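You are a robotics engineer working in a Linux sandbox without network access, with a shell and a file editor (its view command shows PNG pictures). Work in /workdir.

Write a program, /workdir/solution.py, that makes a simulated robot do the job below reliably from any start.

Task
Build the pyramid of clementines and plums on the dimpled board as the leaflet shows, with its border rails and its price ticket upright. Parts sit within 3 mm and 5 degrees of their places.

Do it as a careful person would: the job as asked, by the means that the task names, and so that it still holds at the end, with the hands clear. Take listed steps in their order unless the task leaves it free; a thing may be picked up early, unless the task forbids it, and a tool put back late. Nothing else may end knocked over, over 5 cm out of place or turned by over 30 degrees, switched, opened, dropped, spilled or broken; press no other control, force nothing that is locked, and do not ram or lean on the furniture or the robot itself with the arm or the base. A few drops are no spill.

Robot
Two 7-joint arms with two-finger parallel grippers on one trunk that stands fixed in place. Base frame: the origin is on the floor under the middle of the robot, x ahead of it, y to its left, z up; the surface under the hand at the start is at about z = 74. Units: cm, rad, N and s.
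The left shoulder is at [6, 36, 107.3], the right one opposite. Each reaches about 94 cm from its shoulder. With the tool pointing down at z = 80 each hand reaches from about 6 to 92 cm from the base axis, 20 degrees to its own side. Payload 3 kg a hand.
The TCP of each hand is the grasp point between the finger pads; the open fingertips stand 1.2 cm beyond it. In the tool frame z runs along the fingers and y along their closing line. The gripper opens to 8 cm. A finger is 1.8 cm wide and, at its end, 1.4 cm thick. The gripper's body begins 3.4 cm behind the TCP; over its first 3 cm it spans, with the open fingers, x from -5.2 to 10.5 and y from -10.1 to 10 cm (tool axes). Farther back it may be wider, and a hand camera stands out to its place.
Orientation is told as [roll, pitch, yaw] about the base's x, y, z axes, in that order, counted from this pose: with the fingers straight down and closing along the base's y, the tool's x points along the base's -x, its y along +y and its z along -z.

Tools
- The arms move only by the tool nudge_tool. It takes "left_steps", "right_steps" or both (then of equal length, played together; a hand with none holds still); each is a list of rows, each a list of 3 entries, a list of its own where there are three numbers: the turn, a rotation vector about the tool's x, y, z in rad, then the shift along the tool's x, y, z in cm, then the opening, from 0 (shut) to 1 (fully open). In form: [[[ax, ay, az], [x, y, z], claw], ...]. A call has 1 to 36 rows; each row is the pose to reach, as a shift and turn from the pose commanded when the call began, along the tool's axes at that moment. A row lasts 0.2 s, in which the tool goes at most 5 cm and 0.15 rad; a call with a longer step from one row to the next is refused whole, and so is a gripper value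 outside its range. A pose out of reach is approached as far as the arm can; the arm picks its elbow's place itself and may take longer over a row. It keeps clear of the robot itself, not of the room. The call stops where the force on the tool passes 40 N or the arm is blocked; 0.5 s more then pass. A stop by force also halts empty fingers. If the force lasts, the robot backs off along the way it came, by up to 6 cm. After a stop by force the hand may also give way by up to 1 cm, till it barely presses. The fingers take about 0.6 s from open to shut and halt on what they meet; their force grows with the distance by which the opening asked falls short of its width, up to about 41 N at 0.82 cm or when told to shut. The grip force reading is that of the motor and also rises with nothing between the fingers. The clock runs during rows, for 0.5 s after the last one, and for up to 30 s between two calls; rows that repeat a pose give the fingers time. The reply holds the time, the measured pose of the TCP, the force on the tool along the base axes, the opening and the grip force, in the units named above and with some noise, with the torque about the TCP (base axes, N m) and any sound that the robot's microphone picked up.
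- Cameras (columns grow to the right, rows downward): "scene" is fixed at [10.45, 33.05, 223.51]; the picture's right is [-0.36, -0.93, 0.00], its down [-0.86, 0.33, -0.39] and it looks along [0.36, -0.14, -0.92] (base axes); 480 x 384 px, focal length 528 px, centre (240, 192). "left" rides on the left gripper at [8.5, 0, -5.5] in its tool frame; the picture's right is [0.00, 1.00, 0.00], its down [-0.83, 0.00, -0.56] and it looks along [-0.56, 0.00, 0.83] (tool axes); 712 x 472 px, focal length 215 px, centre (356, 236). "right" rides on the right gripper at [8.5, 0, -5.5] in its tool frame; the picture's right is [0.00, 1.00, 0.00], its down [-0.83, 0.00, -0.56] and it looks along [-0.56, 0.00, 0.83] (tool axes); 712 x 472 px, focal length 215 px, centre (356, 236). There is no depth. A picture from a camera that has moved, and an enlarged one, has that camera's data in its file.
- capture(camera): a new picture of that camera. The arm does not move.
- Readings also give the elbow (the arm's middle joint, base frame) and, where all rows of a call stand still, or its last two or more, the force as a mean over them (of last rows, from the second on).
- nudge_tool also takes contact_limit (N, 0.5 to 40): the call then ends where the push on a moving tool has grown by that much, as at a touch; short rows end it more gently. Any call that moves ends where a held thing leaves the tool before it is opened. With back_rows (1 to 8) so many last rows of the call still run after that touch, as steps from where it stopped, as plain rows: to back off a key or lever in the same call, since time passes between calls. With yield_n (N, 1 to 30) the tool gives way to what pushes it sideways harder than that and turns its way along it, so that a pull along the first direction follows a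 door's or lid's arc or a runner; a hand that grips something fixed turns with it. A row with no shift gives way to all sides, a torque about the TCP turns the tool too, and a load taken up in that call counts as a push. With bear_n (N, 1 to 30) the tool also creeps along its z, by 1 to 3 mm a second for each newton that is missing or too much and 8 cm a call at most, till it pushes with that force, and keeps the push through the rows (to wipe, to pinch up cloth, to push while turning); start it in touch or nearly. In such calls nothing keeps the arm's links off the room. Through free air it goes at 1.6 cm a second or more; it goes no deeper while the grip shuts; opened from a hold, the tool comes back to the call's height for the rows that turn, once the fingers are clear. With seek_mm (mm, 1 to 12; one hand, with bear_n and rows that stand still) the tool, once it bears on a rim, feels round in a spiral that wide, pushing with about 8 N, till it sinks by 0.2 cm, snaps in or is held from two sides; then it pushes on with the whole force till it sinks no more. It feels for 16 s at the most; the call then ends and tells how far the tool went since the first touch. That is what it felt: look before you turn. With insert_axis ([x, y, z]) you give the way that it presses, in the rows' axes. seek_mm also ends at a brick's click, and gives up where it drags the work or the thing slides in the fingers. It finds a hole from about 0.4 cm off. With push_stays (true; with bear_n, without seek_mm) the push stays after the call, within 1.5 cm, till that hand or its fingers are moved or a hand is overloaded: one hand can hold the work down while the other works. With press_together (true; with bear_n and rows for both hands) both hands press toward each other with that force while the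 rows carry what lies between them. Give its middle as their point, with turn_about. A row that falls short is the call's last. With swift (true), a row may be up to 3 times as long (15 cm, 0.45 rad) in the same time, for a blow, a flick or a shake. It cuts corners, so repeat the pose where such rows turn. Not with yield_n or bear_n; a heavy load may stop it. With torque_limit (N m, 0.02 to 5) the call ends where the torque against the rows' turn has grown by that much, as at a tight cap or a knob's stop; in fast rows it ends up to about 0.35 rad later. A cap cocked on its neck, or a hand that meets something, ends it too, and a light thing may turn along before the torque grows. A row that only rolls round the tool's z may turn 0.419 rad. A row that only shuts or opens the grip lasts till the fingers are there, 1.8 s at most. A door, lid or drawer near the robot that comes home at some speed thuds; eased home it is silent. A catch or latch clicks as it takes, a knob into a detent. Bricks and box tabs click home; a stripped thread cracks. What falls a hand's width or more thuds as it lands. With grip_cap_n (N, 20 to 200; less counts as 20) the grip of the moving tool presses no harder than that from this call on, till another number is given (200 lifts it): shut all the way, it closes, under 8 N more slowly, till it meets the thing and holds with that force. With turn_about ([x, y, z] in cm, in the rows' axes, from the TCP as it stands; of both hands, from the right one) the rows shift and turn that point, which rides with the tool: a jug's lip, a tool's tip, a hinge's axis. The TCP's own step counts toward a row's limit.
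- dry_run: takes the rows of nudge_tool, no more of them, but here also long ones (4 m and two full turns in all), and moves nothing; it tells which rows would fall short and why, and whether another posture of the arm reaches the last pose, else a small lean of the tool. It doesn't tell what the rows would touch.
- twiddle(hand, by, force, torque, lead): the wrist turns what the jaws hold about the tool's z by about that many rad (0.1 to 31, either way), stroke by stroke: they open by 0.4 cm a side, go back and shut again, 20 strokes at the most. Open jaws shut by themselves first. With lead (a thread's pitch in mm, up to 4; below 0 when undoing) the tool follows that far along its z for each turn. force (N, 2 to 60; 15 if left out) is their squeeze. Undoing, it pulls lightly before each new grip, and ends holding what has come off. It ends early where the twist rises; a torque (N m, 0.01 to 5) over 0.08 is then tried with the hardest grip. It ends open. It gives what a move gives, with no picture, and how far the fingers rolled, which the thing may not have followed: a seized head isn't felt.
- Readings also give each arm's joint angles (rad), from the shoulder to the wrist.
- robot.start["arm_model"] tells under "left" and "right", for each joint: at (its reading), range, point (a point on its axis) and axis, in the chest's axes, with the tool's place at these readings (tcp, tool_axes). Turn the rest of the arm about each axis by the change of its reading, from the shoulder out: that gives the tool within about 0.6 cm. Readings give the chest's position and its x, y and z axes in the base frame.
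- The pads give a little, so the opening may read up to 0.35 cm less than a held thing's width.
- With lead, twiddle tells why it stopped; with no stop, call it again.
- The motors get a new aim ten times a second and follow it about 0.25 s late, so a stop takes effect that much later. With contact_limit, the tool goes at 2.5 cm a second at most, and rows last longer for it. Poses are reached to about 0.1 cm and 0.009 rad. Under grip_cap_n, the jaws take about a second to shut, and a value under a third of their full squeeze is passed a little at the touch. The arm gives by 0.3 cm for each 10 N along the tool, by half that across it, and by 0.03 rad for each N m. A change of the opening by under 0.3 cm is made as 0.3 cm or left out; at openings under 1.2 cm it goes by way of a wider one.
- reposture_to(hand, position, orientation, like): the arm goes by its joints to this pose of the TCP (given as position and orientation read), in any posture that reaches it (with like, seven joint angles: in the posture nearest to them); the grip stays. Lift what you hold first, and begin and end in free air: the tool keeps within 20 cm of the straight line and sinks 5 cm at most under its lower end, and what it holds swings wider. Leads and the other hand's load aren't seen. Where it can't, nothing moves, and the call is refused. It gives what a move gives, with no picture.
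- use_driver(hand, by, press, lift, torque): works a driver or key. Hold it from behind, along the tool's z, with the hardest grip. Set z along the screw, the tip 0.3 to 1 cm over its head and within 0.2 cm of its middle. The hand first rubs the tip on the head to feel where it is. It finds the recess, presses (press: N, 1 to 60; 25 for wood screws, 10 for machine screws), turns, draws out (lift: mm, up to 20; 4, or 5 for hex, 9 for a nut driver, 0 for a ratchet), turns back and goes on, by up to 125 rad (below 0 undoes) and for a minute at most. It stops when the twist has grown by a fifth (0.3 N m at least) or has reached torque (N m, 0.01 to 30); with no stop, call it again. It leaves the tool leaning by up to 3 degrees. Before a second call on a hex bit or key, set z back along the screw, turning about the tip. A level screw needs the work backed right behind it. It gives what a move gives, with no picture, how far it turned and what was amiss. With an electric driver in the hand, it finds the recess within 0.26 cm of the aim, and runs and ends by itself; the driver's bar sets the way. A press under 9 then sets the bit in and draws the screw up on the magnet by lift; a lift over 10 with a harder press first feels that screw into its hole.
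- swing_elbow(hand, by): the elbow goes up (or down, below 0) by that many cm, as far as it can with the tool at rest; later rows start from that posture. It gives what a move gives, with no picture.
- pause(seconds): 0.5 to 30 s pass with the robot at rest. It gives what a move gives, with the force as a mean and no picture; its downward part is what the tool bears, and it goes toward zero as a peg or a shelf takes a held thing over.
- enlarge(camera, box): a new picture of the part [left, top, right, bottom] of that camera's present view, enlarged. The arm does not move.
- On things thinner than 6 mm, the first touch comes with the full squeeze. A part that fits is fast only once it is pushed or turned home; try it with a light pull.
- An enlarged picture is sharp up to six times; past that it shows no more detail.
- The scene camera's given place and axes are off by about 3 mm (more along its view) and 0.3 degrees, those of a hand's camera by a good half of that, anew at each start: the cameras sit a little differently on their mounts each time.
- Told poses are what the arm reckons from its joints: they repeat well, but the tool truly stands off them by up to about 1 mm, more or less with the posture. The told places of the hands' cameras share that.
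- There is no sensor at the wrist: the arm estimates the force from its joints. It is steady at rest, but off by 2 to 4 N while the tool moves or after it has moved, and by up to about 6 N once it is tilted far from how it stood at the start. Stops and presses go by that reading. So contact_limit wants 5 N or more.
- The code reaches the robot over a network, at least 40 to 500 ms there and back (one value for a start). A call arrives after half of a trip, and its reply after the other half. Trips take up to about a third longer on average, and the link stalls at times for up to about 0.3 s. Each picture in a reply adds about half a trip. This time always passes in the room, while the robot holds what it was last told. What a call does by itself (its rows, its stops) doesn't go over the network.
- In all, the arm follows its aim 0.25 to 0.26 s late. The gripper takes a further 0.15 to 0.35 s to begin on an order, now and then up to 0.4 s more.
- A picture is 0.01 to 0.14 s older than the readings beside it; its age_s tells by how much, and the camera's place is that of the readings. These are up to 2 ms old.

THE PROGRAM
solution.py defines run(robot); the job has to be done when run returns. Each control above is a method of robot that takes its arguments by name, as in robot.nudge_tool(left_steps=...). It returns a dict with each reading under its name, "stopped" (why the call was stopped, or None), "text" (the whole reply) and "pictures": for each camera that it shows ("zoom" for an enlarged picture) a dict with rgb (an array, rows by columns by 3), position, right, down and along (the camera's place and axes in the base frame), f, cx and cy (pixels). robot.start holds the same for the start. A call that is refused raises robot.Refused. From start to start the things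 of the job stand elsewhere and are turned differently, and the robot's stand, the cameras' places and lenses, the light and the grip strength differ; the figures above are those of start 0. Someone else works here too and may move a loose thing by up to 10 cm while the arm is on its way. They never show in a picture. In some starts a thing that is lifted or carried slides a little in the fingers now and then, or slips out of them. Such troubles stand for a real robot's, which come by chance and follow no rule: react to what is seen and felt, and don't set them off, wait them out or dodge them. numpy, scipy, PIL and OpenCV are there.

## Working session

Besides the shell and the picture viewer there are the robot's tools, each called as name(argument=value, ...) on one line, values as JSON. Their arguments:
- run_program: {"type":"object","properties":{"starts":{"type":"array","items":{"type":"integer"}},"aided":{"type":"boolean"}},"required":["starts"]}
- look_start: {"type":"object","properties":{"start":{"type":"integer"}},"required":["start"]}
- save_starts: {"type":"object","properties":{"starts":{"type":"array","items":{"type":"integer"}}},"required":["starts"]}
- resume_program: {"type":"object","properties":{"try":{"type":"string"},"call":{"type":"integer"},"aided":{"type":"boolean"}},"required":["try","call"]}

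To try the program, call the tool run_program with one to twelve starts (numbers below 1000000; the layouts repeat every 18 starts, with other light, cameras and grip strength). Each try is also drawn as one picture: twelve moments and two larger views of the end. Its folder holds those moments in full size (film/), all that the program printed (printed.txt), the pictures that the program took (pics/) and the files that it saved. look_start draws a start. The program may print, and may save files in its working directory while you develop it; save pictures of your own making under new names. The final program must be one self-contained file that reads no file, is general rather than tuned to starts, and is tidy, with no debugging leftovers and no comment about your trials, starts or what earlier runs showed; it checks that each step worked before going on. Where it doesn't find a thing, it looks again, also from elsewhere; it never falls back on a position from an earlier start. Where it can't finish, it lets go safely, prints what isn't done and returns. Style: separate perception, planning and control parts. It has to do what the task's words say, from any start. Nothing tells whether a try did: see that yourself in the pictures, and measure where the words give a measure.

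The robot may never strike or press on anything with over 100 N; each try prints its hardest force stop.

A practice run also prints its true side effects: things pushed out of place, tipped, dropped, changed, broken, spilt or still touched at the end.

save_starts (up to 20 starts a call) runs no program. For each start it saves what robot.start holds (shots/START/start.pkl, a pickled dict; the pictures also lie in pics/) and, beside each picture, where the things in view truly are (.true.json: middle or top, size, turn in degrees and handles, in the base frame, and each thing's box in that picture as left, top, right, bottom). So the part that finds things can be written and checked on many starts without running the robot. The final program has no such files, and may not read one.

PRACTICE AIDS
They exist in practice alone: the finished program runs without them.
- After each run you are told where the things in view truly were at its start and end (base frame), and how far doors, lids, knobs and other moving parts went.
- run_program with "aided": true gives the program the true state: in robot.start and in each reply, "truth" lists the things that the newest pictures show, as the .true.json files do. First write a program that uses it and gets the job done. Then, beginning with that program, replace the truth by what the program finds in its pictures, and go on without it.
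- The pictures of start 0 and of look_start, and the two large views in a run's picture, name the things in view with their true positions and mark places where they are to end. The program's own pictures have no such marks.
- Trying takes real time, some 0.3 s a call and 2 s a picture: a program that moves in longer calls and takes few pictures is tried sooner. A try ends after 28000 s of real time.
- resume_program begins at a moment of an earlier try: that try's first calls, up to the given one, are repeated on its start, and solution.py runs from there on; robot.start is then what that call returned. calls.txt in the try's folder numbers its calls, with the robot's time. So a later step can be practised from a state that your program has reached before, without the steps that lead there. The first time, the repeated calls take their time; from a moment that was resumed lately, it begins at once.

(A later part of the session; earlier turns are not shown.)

```bash
cd /workdir && sed -n 74,92p src/b_vision.py; cat src/c_search.py
```

```text
            return ramp(red, 0.07, 0.14) * ramp(blue, 0.1, 0.02) * ramp(red - blue, 0.75, 0.55)
        if name == "table":
            return ramp(np.hypot(red, blue), 0.08, 0.04) * ramp(light, -1.2, -0.8)
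        if name == "tray":
            return ramp(blue, 0.3, 0.42) * ramp(red, -0.25, -0.15)
        if name == "ticket":
            return ramp(light, -0.7, -1.1) * ramp(red, 0.1, 0.03) * ramp(blue, 0.4, 0.28)
        return ramp(np.hypot(red + 0.03, blue - 0.1), 0.2, 0.12) * ramp(light, -0.1, 0.25)

    def trace(self, points, tangents, outwards, cues, reach):
        """Looks across each model edge, up to reach cm, for the edge in the picture.
        Returns the edges' normals, the pixels found and how strong the edges are there."""
        pixels = self.project(points)
        along = unit(self.project(points + 0.05 * tangents) - pixels)
        normals = along[:, ::-1] * [1, -1]
        normals *= np.where(((self.project(points + 0.05 * outwards) - pixels) * normals).sum(-1) < 0, -1, 1)[:, None]
        span = np.maximum(reach * self.f / self.pose.into(points)[:, 2], 2.0)
        steps = np.linspace(-1, 1, 41)
        line = pixels[:, None] + normals[:, None] * (span[:, None] * steps)[..., None]


# ======================================================================================================
# Perception: searching the table for things
# ======================================================================================================

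SIDEWAYS = [(x, y, 0, 0, 0, 0) for x, y in ((1.2, 0), (-1.2, 0), (0, 1.2), (0, -1.2))]
RAIL_NUDGES = [(x, 0, 0, 0, 0, yaw) for x, yaw in ((1.2, 0), (-1.2, 0), (0, 0.06), (0, -0.06))]


class Chart:
    """What some views show of level planes over a part of the room, as maps with rows along x."""

    def __init__(self, views, low, high, cell, solids=()):
        self.views, self.low, self.cell, self.solids = views, np.array(low, float), cell, solids
        self.x, self.y = np.meshgrid(np.arange(low[0], high[0], cell), np.arange(low[1], high[1], cell), indexing="ij")
        self.planes = {}

    def plane(self, z):
        if z not in self.planes:
            points = np.stack([self.x, self.y, np.full_like(self.x, z)], -1)
            self.planes[z] = []
            for view in self.views:
                coarse = view.sees(points[::2, ::2], self.solids)
                seen = coarse.repeat(2, 0).repeat(2, 1)[:self.x.shape[0], :self.x.shape[1]]
                weight = seen * (30 / norm(points - view.pose.p)) ** 4
                self.planes[z].append((view, view.project(points), weight))
        return self.planes[z]

    def map(self, name, z, unseen=0.0):
        total, weights = 1e-4 * unseen, 1e-4
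        for view, pixels, weight in self.plane(z):
            total, weights = total + weight * view.shade(name, pixels), weights + weight
        return (total / weights).astype(np.float32)

    def pits(self, z, radius):
        """How much darker a disc is than the ring around it."""
        light = self.map("light", z)
        return ramp(self.correlate(light, [(ring(1.5 * radius), 1), (ring(0.65 * radius), -1)]), 0.03, 0.3)

    def correlate(self, image, groups, yaw=0.0):
        """At each cell, the weighted sum of the image's means over groups of points around it."""
        size = int(max(norm(points).max() for points, _ in groups) / self.cell) + 2
        kernel = np.zeros((2 * size + 1, 2 * size + 1), np.float32)
        for points, weight in groups:
            cells = np.rint(points @ turn(Z * yaw)[:2, :2].T / self.cell).astype(int) + size
            np.add.at(kernel, (cells[:, 0], cells[:, 1]), weight / len(points))
        return cv2.filter2D(image.astype(np.float32), -1, kernel, borderType=cv2.BORDER_CONSTANT)

    def match(self, layers, yaws, z, count=1, apart=1.5):
        """The best level poses for a template of layers (map, groups), each with its score."""
        best, best_yaw = np.full(self.x.shape, -np.inf), np.zeros(self.x.shape)
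        for yaw in yaws:
            score = sum(self.correlate(image, groups, yaw) for image, groups in layers)
            best_yaw[score > best] = yaw
            best = np.maximum(best, score)
        found = []
        for _ in range(count):
            at = np.unravel_index(np.argmax(best), best.shape)
            found.append((float(best[at]), Pose.level(self.x[at], self.y[at], z, best_yaw[at])))
            best[np.hypot(self.x - self.x[at], self.y - self.y[at]) < apart] = -np.inf
        return found


def patch(x, y, step=0.25):
    spans = [np.linspace(a, b, int((b - a) / step) + 1) for a, b in (x, y)]
    return np.stack(np.meshgrid(*spans), -1).reshape(-1, 2)


def frame(x, y, inner, outer, step=0.25):
    """The points between two distances outside a rectangle (inside it, where they are below 0)."""
    points = patch((x[0] - outer, x[1] + outer), (y[0] - outer, y[1] + outer), step)
    return points[(np.abs(points - [np.mean(x), np.mean(y)]) - [np.ptp(x) / 2, np.ptp(y) / 2]).max(-1) >= inner]


def ring(radius):
    angles = np.arange(24) * np.pi / 12
    return radius * np.stack([np.cos(angles), np.sin(angles)], 1)


def disc(radius):
    points = patch(both(radius), both(radius))
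    return points[norm(points) <= radius]


def degrees(first, last, step):
    return np.radians(np.arange(first, last + 1e-6, step))


def find_table(views):
    """The table top is brighter than what lies beyond its front and its ends."""
    chart = Chart(views, (0, -110), (125, 110), 1.0)
    light = chart.map("light", TABLE_Z, -1.0)
    depth, width = TABLE_HALF
    groups = []
    for side in (-1, 1):
        groups.append((patch(-depth + side * np.array([1.5, 1.5]), both(width), 1.0), side))
        groups += [(patch((-depth, depth / 2), (end - np.sign(end) * side * 1.5,) * 2, 1.0), side / 2) for end in both(width)]
    score, pose = chart.match([(light, groups)], degrees(-20, 20, 1), TABLE_Z)[0]
    table = Thing("table", pose)
    return table if score > 0.5 and fit(table, views, [], reaches=(2.0, 1.2, 0.6, 0.3))[0] > 0.4 else None


def set_balance(view, table):
    """The commonest colour on the table top is its own."""
    points = patch((1 - TABLE_HALF[0], 6), both(TABLE_HALF[1] - 1), 0.5)
    points = table.pose.out(np.column_stack([points, 0 * points[:, 0]]))
    logs = np.log(view.sample(view.image, view.project(points[view.sees(points)])[None])[0] + 1e-3)
    logs = logs[logs[:, 1] > np.median(logs[:, 1]) - 0.1]
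    chroma = logs - logs[:, 1:2]
    tint = np.median(chroma, axis=0)
    for share in (60, 40, 30):
        off = norm(chroma - tint)
        tint = np.median(chroma[off <= np.percentile(off, share)], axis=0)
    view.camera.balance = np.exp(tint)


def table_chart(views, table, cell=0.25, solids=()):
    corners = table.pose.out([(x, y, 0) for x in both(TABLE_HALF[0]) for y in both(TABLE_HALF[1])])
    return Chart(views, corners.min(0)[:2] - 1, corners.max(0)[:2] + 1, cell, solids)


def find_leaflet(views, table):
    """The leaflet stands on the far half of the table.  Its foot is where its paper begins to hide the table top;
    only its side edges tell where it stands along that line."""
    chart = table_chart(views, table, 0.5)
    wide, sides = both(LEAFLET_HALF - 0.5), np.array([0, LEAFLET_HALF + 1.5])
    beside = np.concatenate([patch((-1.5, 1.5), both(1.0)) + side * sides for side in (-1, 1)])
    layers = [(chart.map("white", TABLE_Z), [(patch((0.5, 3), wide), 1), (patch((-2.5, -0.5), wide), -1), (beside, -0.5)]),
              (chart.map("table", TABLE_Z), [(patch((0.5, 8), wide), -1), (patch((-1.5, -0.5), wide), 0.5), (beside, 0.5)]),
              (chart.x < table.pose.p[0] + 3, [(np.zeros((1, 2)), -9)])]
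    options = []
    for (_, pose), aside in itertools.product(chart.match(layers, [table.pose.yaw], TABLE_Z, 2, 3.0), range(-14, 15, 2)):
        leaflet = Thing("leaflet", pose @ Pose(Y * aside))
        options.append((fit(leaflet, views, [], ON_A_LEVEL[:5] + (1e-4,), (1.5, 1.0, 0.5, 0.3))[0], leaflet))
    support, leaflet = max(options, key=lambda option: option[0])
    return leaflet if support > 0.75 - 0.04 * len(views) else None


def fit_board(pose, places, views, others, freedom=NEAR_A_LEVEL):
    """Fits a board that has these places filled, from a pose.  Returns the support and the level pose."""
    board, parts = Thing("board", pose), [Thing(place.kind, pose @ place.pose) for place in places]
    support, count = fit(board, views, others + parts + [board], freedom, riders=[p for p in parts if p.kind in RAILS])
    return support * (count > 40), board.pose.levelled()


def find_board(views, table, others, places, headings):
    """The board, by its dimples, its outline and its rails.  As the dimples repeat, several guesses are compared.
    They may leave the table's level a little, as the camera need not be calibrated yet."""
    chart = table_chart(views, table, 0.3, solids_of(others))
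    top = TABLE_Z + BOARD_TOP
    brown, bare = chart.map("brown", top), chart.map("table", top)
    inside, outside = frame(BOARD_X, BOARD_Y, -2.0, -0.5), frame(BOARD_X, BOARD_Y, 0.5, 1.5)
    layers = [(chart.pits(top, DIMPLE_R) * brown, [(DIMPLES, 1)]), (brown - bare, [(inside, 0.5), (outside, -0.3)])]
    bar = np.pad(patch(both(RAIL_BODY), both(0.7)), ((0, 0), (0, 1)))
    layers += [(chart.map(place.kind, top + RAIL_TOP), [(place.pose.out(bar)[:, :2], 0.25)])
               for place in places if place.kind in RAILS]
    guesses = [pose for heading in headings for _, pose in chart.match(layers, heading + degrees(-45, 45, 3), TABLE_Z, 3, 2.0)]
    fits = [fit_board(pose, places, views, others) for pose in guesses]
    note("  guesses", sorted([round(f[0], 2) for f in fits])[::-1][:4])
    best = max(fits, key=lambda option: option[0])[1]
    fits = [fit_board(best.shifted([x, y, 0]), places, views, others) for x, y in ((0, 0), *(0.35 * unit(PEGS)))]
    support, pose = max(fits, key=lambda option: option[0])
    return support, Pose.level(*pose.p[:2], TABLE_Z, pose.yaw)


def in_sight(thing, view, others):
    """The share of the thing's edges that a view shows."""
    points = thing.pose.out(edges_from(thing, view.pose.p)[:, 0])
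    return view.sees(points, solids_of(others, thing)).mean()


def could_lie(rail, others):
    """Whether a rail rests on the table or the board, and runs through neither the board nor the leaflet nor another rail."""
    foot = rail.pose.out(np.linspace(-RAIL_BODY, RAIL_BODY, 9)[:, None] * X)
    solids = solids_of(other for other in others if other.kind in RAILS + ("board", "leaflet"))
    board = solids_of(other for other in others if other.kind == "board")
    rests = abs(foot[:, 2].min() - TABLE_Z) < 0.6 or any(solid.distance(foot).min() < 1.6 for solid in board)
    return rests and all(solid.distance(foot + Z * rail.height / 2).min() > 0.3 for solid in solids)


def fit_rail(kind, pose, rolls, views, others):
    """The rail at about this pose, with the one of the rolls that fits best, or None."""
    options = []
    for roll in rolls:
        rail = Thing(kind, pose, roll)
        support = refit(rail, views, others, freedom_of(rail), RAIL_NUDGES, (1.0,) + REACHES)
        margin = support - (0.55 if not roll and pose.p[2] == TABLE_Z else 0.8)
        if margin > 0 and could_lie(rail, others) and max(in_sight(rail, view, others) for view in views) > 0.45:
            options.append((support + 0.2 * margin, rail))
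    return max(options, key=lambda option: option[0])[1] if options else None


def find_rails(kind, count, views, table, others, fallen):
    """Up to count rails of a kind, besides those among the others.  A fallen one may have rolled over or lie on something."""
    chart = table_chart(views, table, solids=[s for other in others if other.kind == "leaflet" for s in other.solids])
    found = []
    for level, rolls in itertools.product((0, 1.3, 2.6, 4.6), ((0, 2), (1, 3))) if fallen else [(0, (0,))]:
        foot, top, side = TABLE_Z + level, height_of(kind, rolls[0]), height_of(kind, rolls[0] + 1) / 2
        length, holes = (RAIL_HALF, top) if kind == "white rail" and not rolls[0] else (RAIL_BODY, top / 2)
        bar = [(patch(both(length - 0.2), both(side - 0.2)), 1), (frame(both(RAIL_HALF), both(side), 0.4, 1.0), -0.6)]
        layers = [(chart.map(kind, foot + top), bar),
                  (chart.pits(foot + holes, HOLE_R * 1.1), [(np.array([[-PEG_AT, 0], [PEG_AT, 0]]), 0.3 * (not rolls[0]))])]
        for score, pose in chart.match(layers, degrees(0, 178, 2), foot, count + 4, 2.5):
            if score > 0.55 and all(rail.solids[0].distance(pose.p + Z) > 0.3 for rail in others + found if rail.kind == kind):
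                found += filter(None, [fit_rail(kind, pose, rolls, views, others + found)])
            if len(found) == count:
                return found
    return found


def face_of(part, eye):
    """Points that show a part's colour to an eye."""
    if part.kind in RAILS:
        return part.pose.out(np.insert(patch(both(RAIL_BODY - 0.5), both(0.5), 0.5), 2, RAIL_TOP, axis=1))
    if part.kind == "ticket":
        return part.pose.out([(x, 0, z) for x in np.linspace(*both(TICKET_HALF[0] - 0.5), 18) for z in BLANK_LINES[2:]])
    rim, to_eye = edges_from(part, eye)[::3, 0], unit(eye - part.pose.p)
    return part.pose.p + FRUIT_R * np.concatenate([unit(rim * share + to_eye * (1 - share) * 2) for share in (0.3, 0.5, 0.7)])


def colour_share(part, views, others):
    """How much of the part's visible face has its colour; near views count most.  1 if next to none is visible."""
    total = weight = 1e-12
    for view in views:
        face, nearness = face_of(part, view.pose.p), norm(view.pose.p - part.pose.p) ** -4
        face = face[view.sees(face, solids_of(others, part))]
        if len(face) > 5:
            total += view.shade(part.kind, view.project(face)[None]).sum() * nearness
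            weight += len(face) * nearness
    return total / weight


def find_fruits(kind, count, views, table, others, fallen):
    """Up to count fruits of a kind, besides those among the others.  A fallen one may lie on something."""
    chart = table_chart(views, table, 0.4, [s for other in others if other.kind == "leaflet" for s in other.solids])
    guesses = []
    for height in (2.8, 4.8, 7.2) if fallen else (2.8,):
        layers = [(chart.map(kind, TABLE_Z + height), [(disc(2.5), 1), (ring(3.4), -0.25)])]
        guesses += chart.match(layers, [0.0], TABLE_Z + height, 20, 3.0)
    found = []
    for score, pose in sorted(guesses, key=lambda guess: -guess[0]):
        known = [other for other in others + found if other.kind in FRUITS]
        if score < 0.45 or len(found) == count or any(norm(pose.p - other.pose.p) < 3.0 for other in known):
            continue
        fruit = Thing(kind, pose)
        support, number = fit(fruit, views, others + found, (1.0, 1.0, 1.0) + NO_TURN, (1.0,) + REACHES)
        if support > 0.5 and number > 15 and colour_share(fruit, views, others + found) > 0.6 \
                and fruit.pose.p[2] > TABLE_Z + 1.8 and all(norm(fruit.pose.p - other.pose.p) > 4.3 for other in known):
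            found.append(fruit)
    return found


def find_ticket(views, table, others, enough):
    """The ticket and the holder that it stands in, if both show enough of their edges.  The ticket is told from a
    shadow by its two lines of text."""
    chart = table_chart(views, table, solids=solids_of(others))
    x, y, foot = both(HOLDER_HALF[0]), both(HOLDER_HALF[1]), TABLE_Z + TICKET_FOOT
    text, blank = ([chart.map("light", foot + height) for height in lines] for lines in (TEXT_LINES, BLANK_LINES[1:]))
    face = [(patch(both(TICKET_HALF[0] - 0.5), (0, 0)), 1), (np.array([(end, 0) for end in both(TICKET_HALF[0] + 1.5)]), -0.5)]
    layers = [(chart.map("brown", TABLE_Z + HOLDER_TOP, 0.3), [(frame(x, y, -0.9, -0.1), 1), (frame(x, y, 1.0, 2.0), -1)]),
              (ramp(np.min(text, axis=0) - np.max(blank, axis=0), 0.0, 0.2), face),
              (sum(chart.map("ticket", foot + height, 0.2) for height in BLANK_LINES[1:]) / 5, face)]
    for score, pose in chart.match(layers, degrees(0, 177, 3), TABLE_Z, 3, 1.0):
        holder, ticket = Thing("holder", pose), Thing("ticket", pose.shifted(Z * TICKET_FOOT))
        support = refit(holder, views, others + [ticket], ON_A_LEVEL, SIDEWAYS[:2], riders=[ticket])
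        support = min(support, fit(Thing("ticket", ticket.pose), views, others + [holder], IN_A_SLOT)[0])
        note("  upright", score, support, colour_share(ticket, views, others + [holder]))
        if score > 1.2 and support > enough:
            return [ticket, holder]
    return []


def match_text(chart, levels, yaws):
    """The score and the pose of the best match of a flat ticket's two lines of text, which also tell its top from its foot."""
    text, blank = (np.concatenate([patch(both(3.3), (TICKET_TOP / 2 - height,) * 2) for height in lines])
                   for lines in (TEXT_LINES, BLANK_LINES))
    border, beyond = (frame(both(TICKET_HALF[0]), both(TICKET_TOP / 2), *span) for span in ((-0.4, -0.15), (0.15, 0.4)))
    matches = []
    for foot in TABLE_Z + np.array(levels):
        layers = [(chart.map("light", foot + WIDTH["ticket"]), [(text, 1), (blank, -1)]),
                  (chart.map("ticket", foot + WIDTH["ticket"]), [(border, 1), (beyond, -0.5)])]
        matches += chart.match(layers, yaws, foot)
    return max(matches, key=lambda match: match[0])


def fit_flat_ticket(ticket, views, others):
    """Finds a ticket that lies on its face within a few cm of its pose, at any height.  Returns the support."""
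    chart = Chart(views, ticket.pose.p[:2] - 8, ticket.pose.p[:2] + 8, 0.1)
    yaws = ticket.pose.yaw + np.pi * (ticket.roll == 3) + degrees(-10, 10, 2)
    (score, ticket.pose), ticket.roll = match_text(chart, np.arange(0, 2.5, 0.3), yaws), 1
    support = refit(ticket, views, others, LYING, [(0, 0, 0, *way, 0) for way in 0.3 * unit(PEGS)], SHORT_OF_TEXT)
    note("  flat", score, support, ticket.pose.p, np.degrees(ticket.pose.yaw), np.degrees(ticket.pose.tilt))
    return support * (score > 1.0)


def find_flat_ticket(views, table, others):
    chart = table_chart(views, table, solids=solids_of(other for other in others if other.kind == "leaflet"))
    ticket = Thing("ticket", match_text(chart, [TRAY_TOP / 2], degrees(0, 356, 4))[1], 1)
    support = fit_flat_ticket(ticket, views, others)
    return ticket if support > 0.55 and all(ticket.gap_to(other) > -0.4 for other in others if other.kind != "holder") else None


def tray_share(view, points, things):
    """The share of those points in sight that lie on one of the trays that the fruit came on."""
    points = points * [1, 1, 0] + Z * (TABLE_Z + TRAY_TOP)
    points = points[view.sees(points, solids_of(things))]
    return float(view.shade("tray", view.project(points)[None]).mean()) if len(points) else 0.5
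```

```bash
cd /workdir && cat src/d_scene.py src/f_control.py
```

```text
# ======================================================================================================
# Perception: keeping track of the things
# ======================================================================================================

PARTS = {kind: sum(place.kind == kind for place in PLACES) for kind in WIDTH}
SLIDES = sorted(((x, 0, z, 0, pitch, 0) for x in (0, 1.1, -1.1, 2.2, -2.2) for z in (0, -0.7)
                 for pitch in (0, 0.12, -0.12, 0.26, -0.26)), key=lambda slide: norm(np.array(slide) * [1, 1, 1, 9, 9, 9]))[1:]


class Scene:
    def __init__(self):
        self.table = self.leaflet = self.board = self.last_seen = None
        self.things, self.false_tickets = [], 0

    def loose(self, kind=None):
        return [thing for thing in self.things if thing.kind in ([kind] if kind else PARTS)
                and not thing.place and not thing.hold]

    def placed(self):
        return [thing for thing in self.things if thing.place]

    def beside_board(self):
        return [thing for thing in self.things if thing is not self.board and not thing.place]

    def empty(self, places):
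        return [place for place in places if not any(thing.place is place for thing in self.things)]

    def missing(self, kind=None):
        kinds = [kind] if kind else PARTS
        return sum(PARTS[k] for k in kinds) - sum(thing.kind in kinds for thing in self.things)

    def on_board(self, thing):
        return self.board.solids[0].distance(thing.pose.p * [1, 1, 0] + Z * TABLE_Z) < 0.5

    def holders_of(self, thing):
        """The holder, if this is the ticket and stands in it."""
        return [holder for holder in self.things if (thing.kind, thing.roll, holder.kind) == ("ticket", 0, "holder")
                and norm(holder.pose.p - thing.pose.p) < 1.5]

    def space(self, *but):
        return Space(self.table, [thing for thing in self.things if thing not in but and not thing.hold])

    def forget(self, thing):
        note("lost", thing.kind, thing.pose.p)
        self.things.remove(thing)
        self.last_seen = thing.pose.p

    def felt_nothing(self, thing):
        """An empty holder can look much like one with the ticket in it, so more is asked of the next sighting."""
        if self.holders_of(thing):
            self.false_tickets += 1
            self.forget(thing)

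    def seat(self, thing, place):
        thing.pose, thing.hold, thing.place = self.board.pose @ place.pose, None, place

    def move_board(self, pose):
        self.board.pose = pose
        for thing in self.placed():
            self.seat(thing, thing.place)

    def find_setting(self, views):
        """The table and the leaflet."""
        self.table = find_table(views)
        if self.table:
            for view in views[-2:]:
                set_balance(view, self.table)
            self.leaflet = find_leaflet(views, self.table)
        self.things = [self.leaflet] if self.leaflet else []
        return bool(self.leaflet)

    def refine_setting(self, views):
        fit(self.table, views, self.things, reaches=(1.0, 0.5, 0.3))
        self.leaflet.pose = Pose(self.leaflet.pose.p, self.table.pose.R)
        fit(self.leaflet, views, self.things, ON_A_LEVEL[:3] + NO_TURN, (1.0, 0.6, 0.3))

    def locate_board(self, views):
        """The support and the pose of the best fit of the board.  One that was seen before has not turned round."""
        headings = [self.board.pose.yaw] if self.board else degrees(0, 270, 90)
        return find_board(views, self.table, self.beside_board(), [thing.place for thing in self.placed()], headings)

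    def find_board(self, view):
        support, pose = self.locate_board([view])
        note("  find board", support, pose.p, np.degrees(pose.yaw))
        if support < (0.55 if self.placed() else 0.8):
            return False
        if not self.board:
            self.board = Thing("board", pose)
            self.things.append(self.board)
        self.move_board(pose)
        return True

    def discover(self, views):
        """Searches the views for the parts that are not accounted for.  One that lies in its place counts as placed."""
        fallen = self.last_seen is not None
        known = len(self.things)
        for kind in FRUITS:
            if self.missing(kind):
                self.things += find_fruits(kind, self.missing(kind), views, self.table, self.things, fallen)
        for kind in RAILS:
            if self.missing(kind):
                self.things += find_rails(kind, self.missing(kind), views, self.table, self.things, fallen)
        note("found", [(t.kind, t.pose.p.round(1).tolist(), t.roll) for t in self.things[known:]][:3])
        if self.missing("ticket"):
            others = [thing for thing in self.things if thing.kind != "holder"]
            found = find_ticket(views, self.table, others, min(0.4 + 0.2 * self.false_tickets, 0.9))
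            self.things = others + found if found else self.things
        for place in self.empty(PLACES):
            for thing in self.loose(place.kind):
                if place.miss(self.board, thing.pose)[0] < 1.2 and not thing.roll and self.sits(place, views, thing):
                    self.seat(thing, place)
            if place.kind not in FRUITS and self.missing(place.kind) and self.empty([place]) and self.sits(place, views):
                self.things.append(Thing(place.kind, self.board.pose))
                self.seat(self.things[-1], place)
        if self.missing("ticket") and fallen:
            self.things += filter(None, [find_flat_ticket(views, self.table, self.things)])

    def track_board(self, view):
        """Brings the board's pose up to date.  Fails unless it is about where it was, and fits no better a dimple farther on."""
        fit_from = functools.partial(fit_board, places=[thing.place for thing in self.placed()], views=[view],
                                     others=self.beside_board(), freedom=(1, 1, 0.03, 1e-4, 1e-4, 0.1))
        support, pose = fit_from(self.board.pose)
        change = self.board.pose.inv() @ pose
        if support < 0.85 or norm(change.p) > 0.3: note("  board", support, change.p, np.degrees(change.yaw))
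        rivals = (fit_from(pose @ Pose((x, y, 0)))[0] for x, y in DIMPLES if (x == 0) != (y == 0))
        if support < 0.55 or norm(pose.p - self.board.pose.p) > 1.0 or support < 0.85 and max(rivals) > support:
            return False
        self.move_board(pose)
        return True

    def track_held(self, thing, view):
        """Finds how the part really lies between the fingers."""
        thing.pose = view.tool @ thing.hold
        if thing.kind in FRUITS:
            support = refit(thing, [view], self.things, (0.3, 0.1, 0.3) + NO_TURN, [], (0.9, 0.5, 0.3, 0.15))
        elif thing.flat:
            support = refit(thing, [view], self.things, (0.4, 0.05, 0.05, 0.02, 0.05, 0.01),
                            [(x, 0, 0, 0, 0, 0) for x in both(0.5)], SHORT_OF_TEXT)
        elif thing.kind == "ticket":
            support = fit_edge_on(thing, view, max(TABLE_Z + SLOT_TOP - thing.pose.p[2], 0))
            fit(thing, [view], self.things, (1e-3, 0.1, 1e-3, 0.005, 1e-4, 0.005), (0.2, 0.12, 0.08))
        else:
            reaches = (0.8, 0.5, 0.3, 0.15, 0.1)
            support = fit(thing, [view], self.things, (0.05, 0.1, 0.08, 0.003, 0.01, 0.01), reaches[2:])[0]
            if support < 0.8:
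                thing.pose = view.tool @ thing.hold
                support = refit(thing, [view], self.things, (0.5, 0.1, 0.3, 0.003, 0.08, 0.01), SLIDES, reaches)
        change = (view.tool @ thing.hold).inv() @ thing.pose
        if thing.kind not in FRUITS or support < 0.6 or norm(change.p) > 0.3: note("  held", support, change.p, np.degrees(rotation_vector(change.R)))
        if support > 0.45:
            thing.hold = view.tool.inv() @ thing.pose
        thing.pose = view.tool @ thing.hold
        return support > 0.45

    def track_loose(self, view, wanted=None, enough=0.7):
        """Brings the loose parts near the camera up to date, and looks for those that are no longer where they were.
        The wanted one has to show enough of its edges."""
        count = len(self.things)
        for thing in self.loose():
            if thing is wanted or norm(thing.pose.p - view.pose.p) < 28 and in_sight(thing, view, self.things) > 0.7:
                before, fruit = thing.pose, thing.kind in FRUITS
                riders = self.holders_of(thing)
                if thing.flat:
                    support = fit_flat_ticket(thing, [view], self.things)
                else:
                    support = refit(thing, [view], self.things, freedom_of(thing), SIDEWAYS if thing is wanted else [],
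                                    (0.9,) + REACHES, riders)
                coloured = not fruit or colour_share(thing, [view], self.things) > 0.6
                if thing is wanted and (support < 0.85 or norm(thing.pose.p - before.p) > 0.5 or not fruit) or support < 0.3 or not coloured: note("  loose", thing.kind, support, coloured, thing.pose.p - before.p)
                if support < (enough if thing is wanted else 0.2 if fruit else 0.4) - 0.2 * len(riders) or not coloured:
                    self.forget(thing)
                elif support < 0.7 and thing is not wanted:
                    carry(thing, riders, before)
        if len(self.things) < count:
            self.discover([view])

    def seen_at(self, place, views, but):
        """The right part as the views show it at a place, with the support of its edges and its share of colour.
        The ticket may lean; its edges alone cannot be told from those of the slot's block."""
        others, options = [other for other in self.things if other is not but], []
        freedom = IN_A_SLOT if place.kind == "ticket" else ON_PEGS if place.kind in RAILS else IN_A_POCKET
        for lean in (0, *both(TICKET_LEAN)) if place.kind == "ticket" else (0,):
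            thing = Thing(place.kind, self.board.pose @ place.pose @ Pose(axes=turn(X * lean)))
            options.append((thing, fit(thing, views, others, freedom)[0], colour_share(thing, views, others)))
        return max(options, key=lambda option: (option[1] - 0.8 * option[0].pose.tilt) * np.sqrt(option[2]))

    def evidence(self, place, views, but):
        """How well the views show the edges, and the colour, of the right part sitting at a place."""
        thing, support, share = self.seen_at(place, views, but)
        distance, angle = place.miss(self.board, thing.pose)
        if place.kind not in FRUITS or support < 0.6 or share < 0.7 or distance > 0.25: note("  sits", place.kind, support, share, distance, np.degrees(angle))
        return support * (distance < 0.6 and angle < np.radians(5)), share

    def sits(self, place, views, but=None):
        edges, colour = self.evidence(place, views, but)
        return edges > 0.5 and place.kind not in FRUITS or edges > 0.3 and colour > 0.55 and place.kind not in RAILS

    def inspect(self, views):
        """Forgets the placed parts whose places lie open to a view and do not show them."""
        for thing in self.placed():
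            clear = [view for view in views if in_sight(thing, view, self.things) > 0.6]
            if clear and sum(self.evidence(thing.place, clear, thing)) < 0.8:
                self.forget(thing)


# ======================================================================================================
# Control: moving one arm
# ======================================================================================================

ROW_TIME, ROWS_PER_CALL = 0.2, 30
TRAVEL_SPEED, CREEP_SPEED = 9.0, 2.4
TOUCH_FORCE, LEAST_SQUEEZE, PINCH = 8.0, 1.5, 0.54


class Arm:
    def __init__(self, robot, side):
        self.robot, self.side, self.name = robot, side, "left" if side > 0 else "right"
        self.read(robot.start)
        self.camera, self.opening, self.load = Camera(), 1.0, None

    def read(self, reply):
        axes = Rotation.from_euler("xyz", reply[self.name + "_orientation"]).as_matrix() @ FINGERS_DOWN
        self.pose, self.gap = Pose(reply[self.name + "_position"], axes), reply[self.name + "_finger_gap"]
        self.squeeze = reply[self.name + "_finger_force"]

    @property
    def stance(self):
        return stance_of(self.side, self.pose)

    def near(self, stance, distance=0.5, angle=0.05):
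        off = self.stance - stance
        return norm(off[:3]) < distance and norm(off[3:]) < angle

    def send(self, poses, **options):
        """Plays rows to these poses and tells whether they ran to their end."""
        steps = [self.pose.inv() @ pose for pose in poses]
        rows = [[rotation_vector(step.R).tolist(), step.p.tolist(), self.opening] for step in steps]
        reply = self.robot.nudge_tool(**{self.name + "_steps": rows}, **options)
        self.read(reply)
        trace(self, reply, poses[-1])
        if reply["stopped"]:
            self.wait(1.5)
        return not reply["stopped"]

    def wait(self, seconds):
        self.read(self.robot.pause(seconds=seconds))

    def move(self, stances, **options):
        """Goes through the stances in straight lines, slowing down at each, and tells whether it got there."""
        rows, here = [], self.stance
        for stance in stances:
            count = len(between(here, stance, TRAVEL_SPEED * ROW_TIME, 0.085)) + 1
            shares = np.arange(1, count + 1) / count
            rows += list(here + np.outer(shares ** 2 * (3 - 2 * shares), stance - here))
            here = stance
        for part in np.array_split(np.array(rows), -(-len(rows) // ROWS_PER_CALL)):
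            if not self.send([stance_pose(row) for row in part], **options) or not self.near(part[-1], 1.5, 0.1):
                return False
        return True

    def creep(self, stance, limit=TOUCH_FORCE, speed=CREEP_SPEED):
        """Goes to a stance close by, ever more slowly, and stops at a touch.  Returns by how much it fell short."""
        here = self.stance
        count = len(between(here, stance, speed * ROW_TIME / 1.5, 0.025))
        rows = here + np.outer(np.sin(np.arange(1, count + 1) / count * np.pi / 2), stance - here)
        for part in np.array_split(rows, -(-count // ROWS_PER_CALL)):
            if not self.send([stance_pose(row) for row in part], contact_limit=limit):
                break
        return norm(self.pose.p - stance[:3])

    def wipe(self, shift):
        """Draws the fingertips slowly over what they touch, bearing on it."""
        count = int(norm(shift) / (CREEP_SPEED * ROW_TIME / 1.5)) + 1
        shares = np.clip(np.arange(-2, count + 1) / count, 0, 1)
        self.send([self.pose.shifted(share * shift) for share in shares], bear_n=0.75 * TOUCH_FORCE)

    def open(self, gap):
        """Drives the fingers to a gap."""
        gap = min(gap, FULL_GAP)
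        if abs(self.opening * FULL_GAP - gap) > 0.01:
            self.opening = gap / FULL_GAP
            self.send([self.pose])

    def shut(self, thing):
        """Grips a part, and tells whether it is there.  In the shut jaws fruit would bruise and a ticket held by its
        edges might buckle, so these are only pinched."""
        self.open(thing.width - PINCH if thing.kind in FRUITS or thing.flat else 0.0)
        if not self.holds(thing):
            self.wait(1.0)
        return self.holds(thing)

    def holds(self, thing):
        return 0.4 * thing.width < self.gap < thing.width + 0.35 and self.squeeze > LEAST_SQUEEZE

    def look(self):
        if self.load:
            self.load.pose = self.pose @ self.load.hold
        picture = self.robot.capture(camera=self.name)["pictures"][self.name]
        return View(picture, self.camera, self.pose, self.gap)
```

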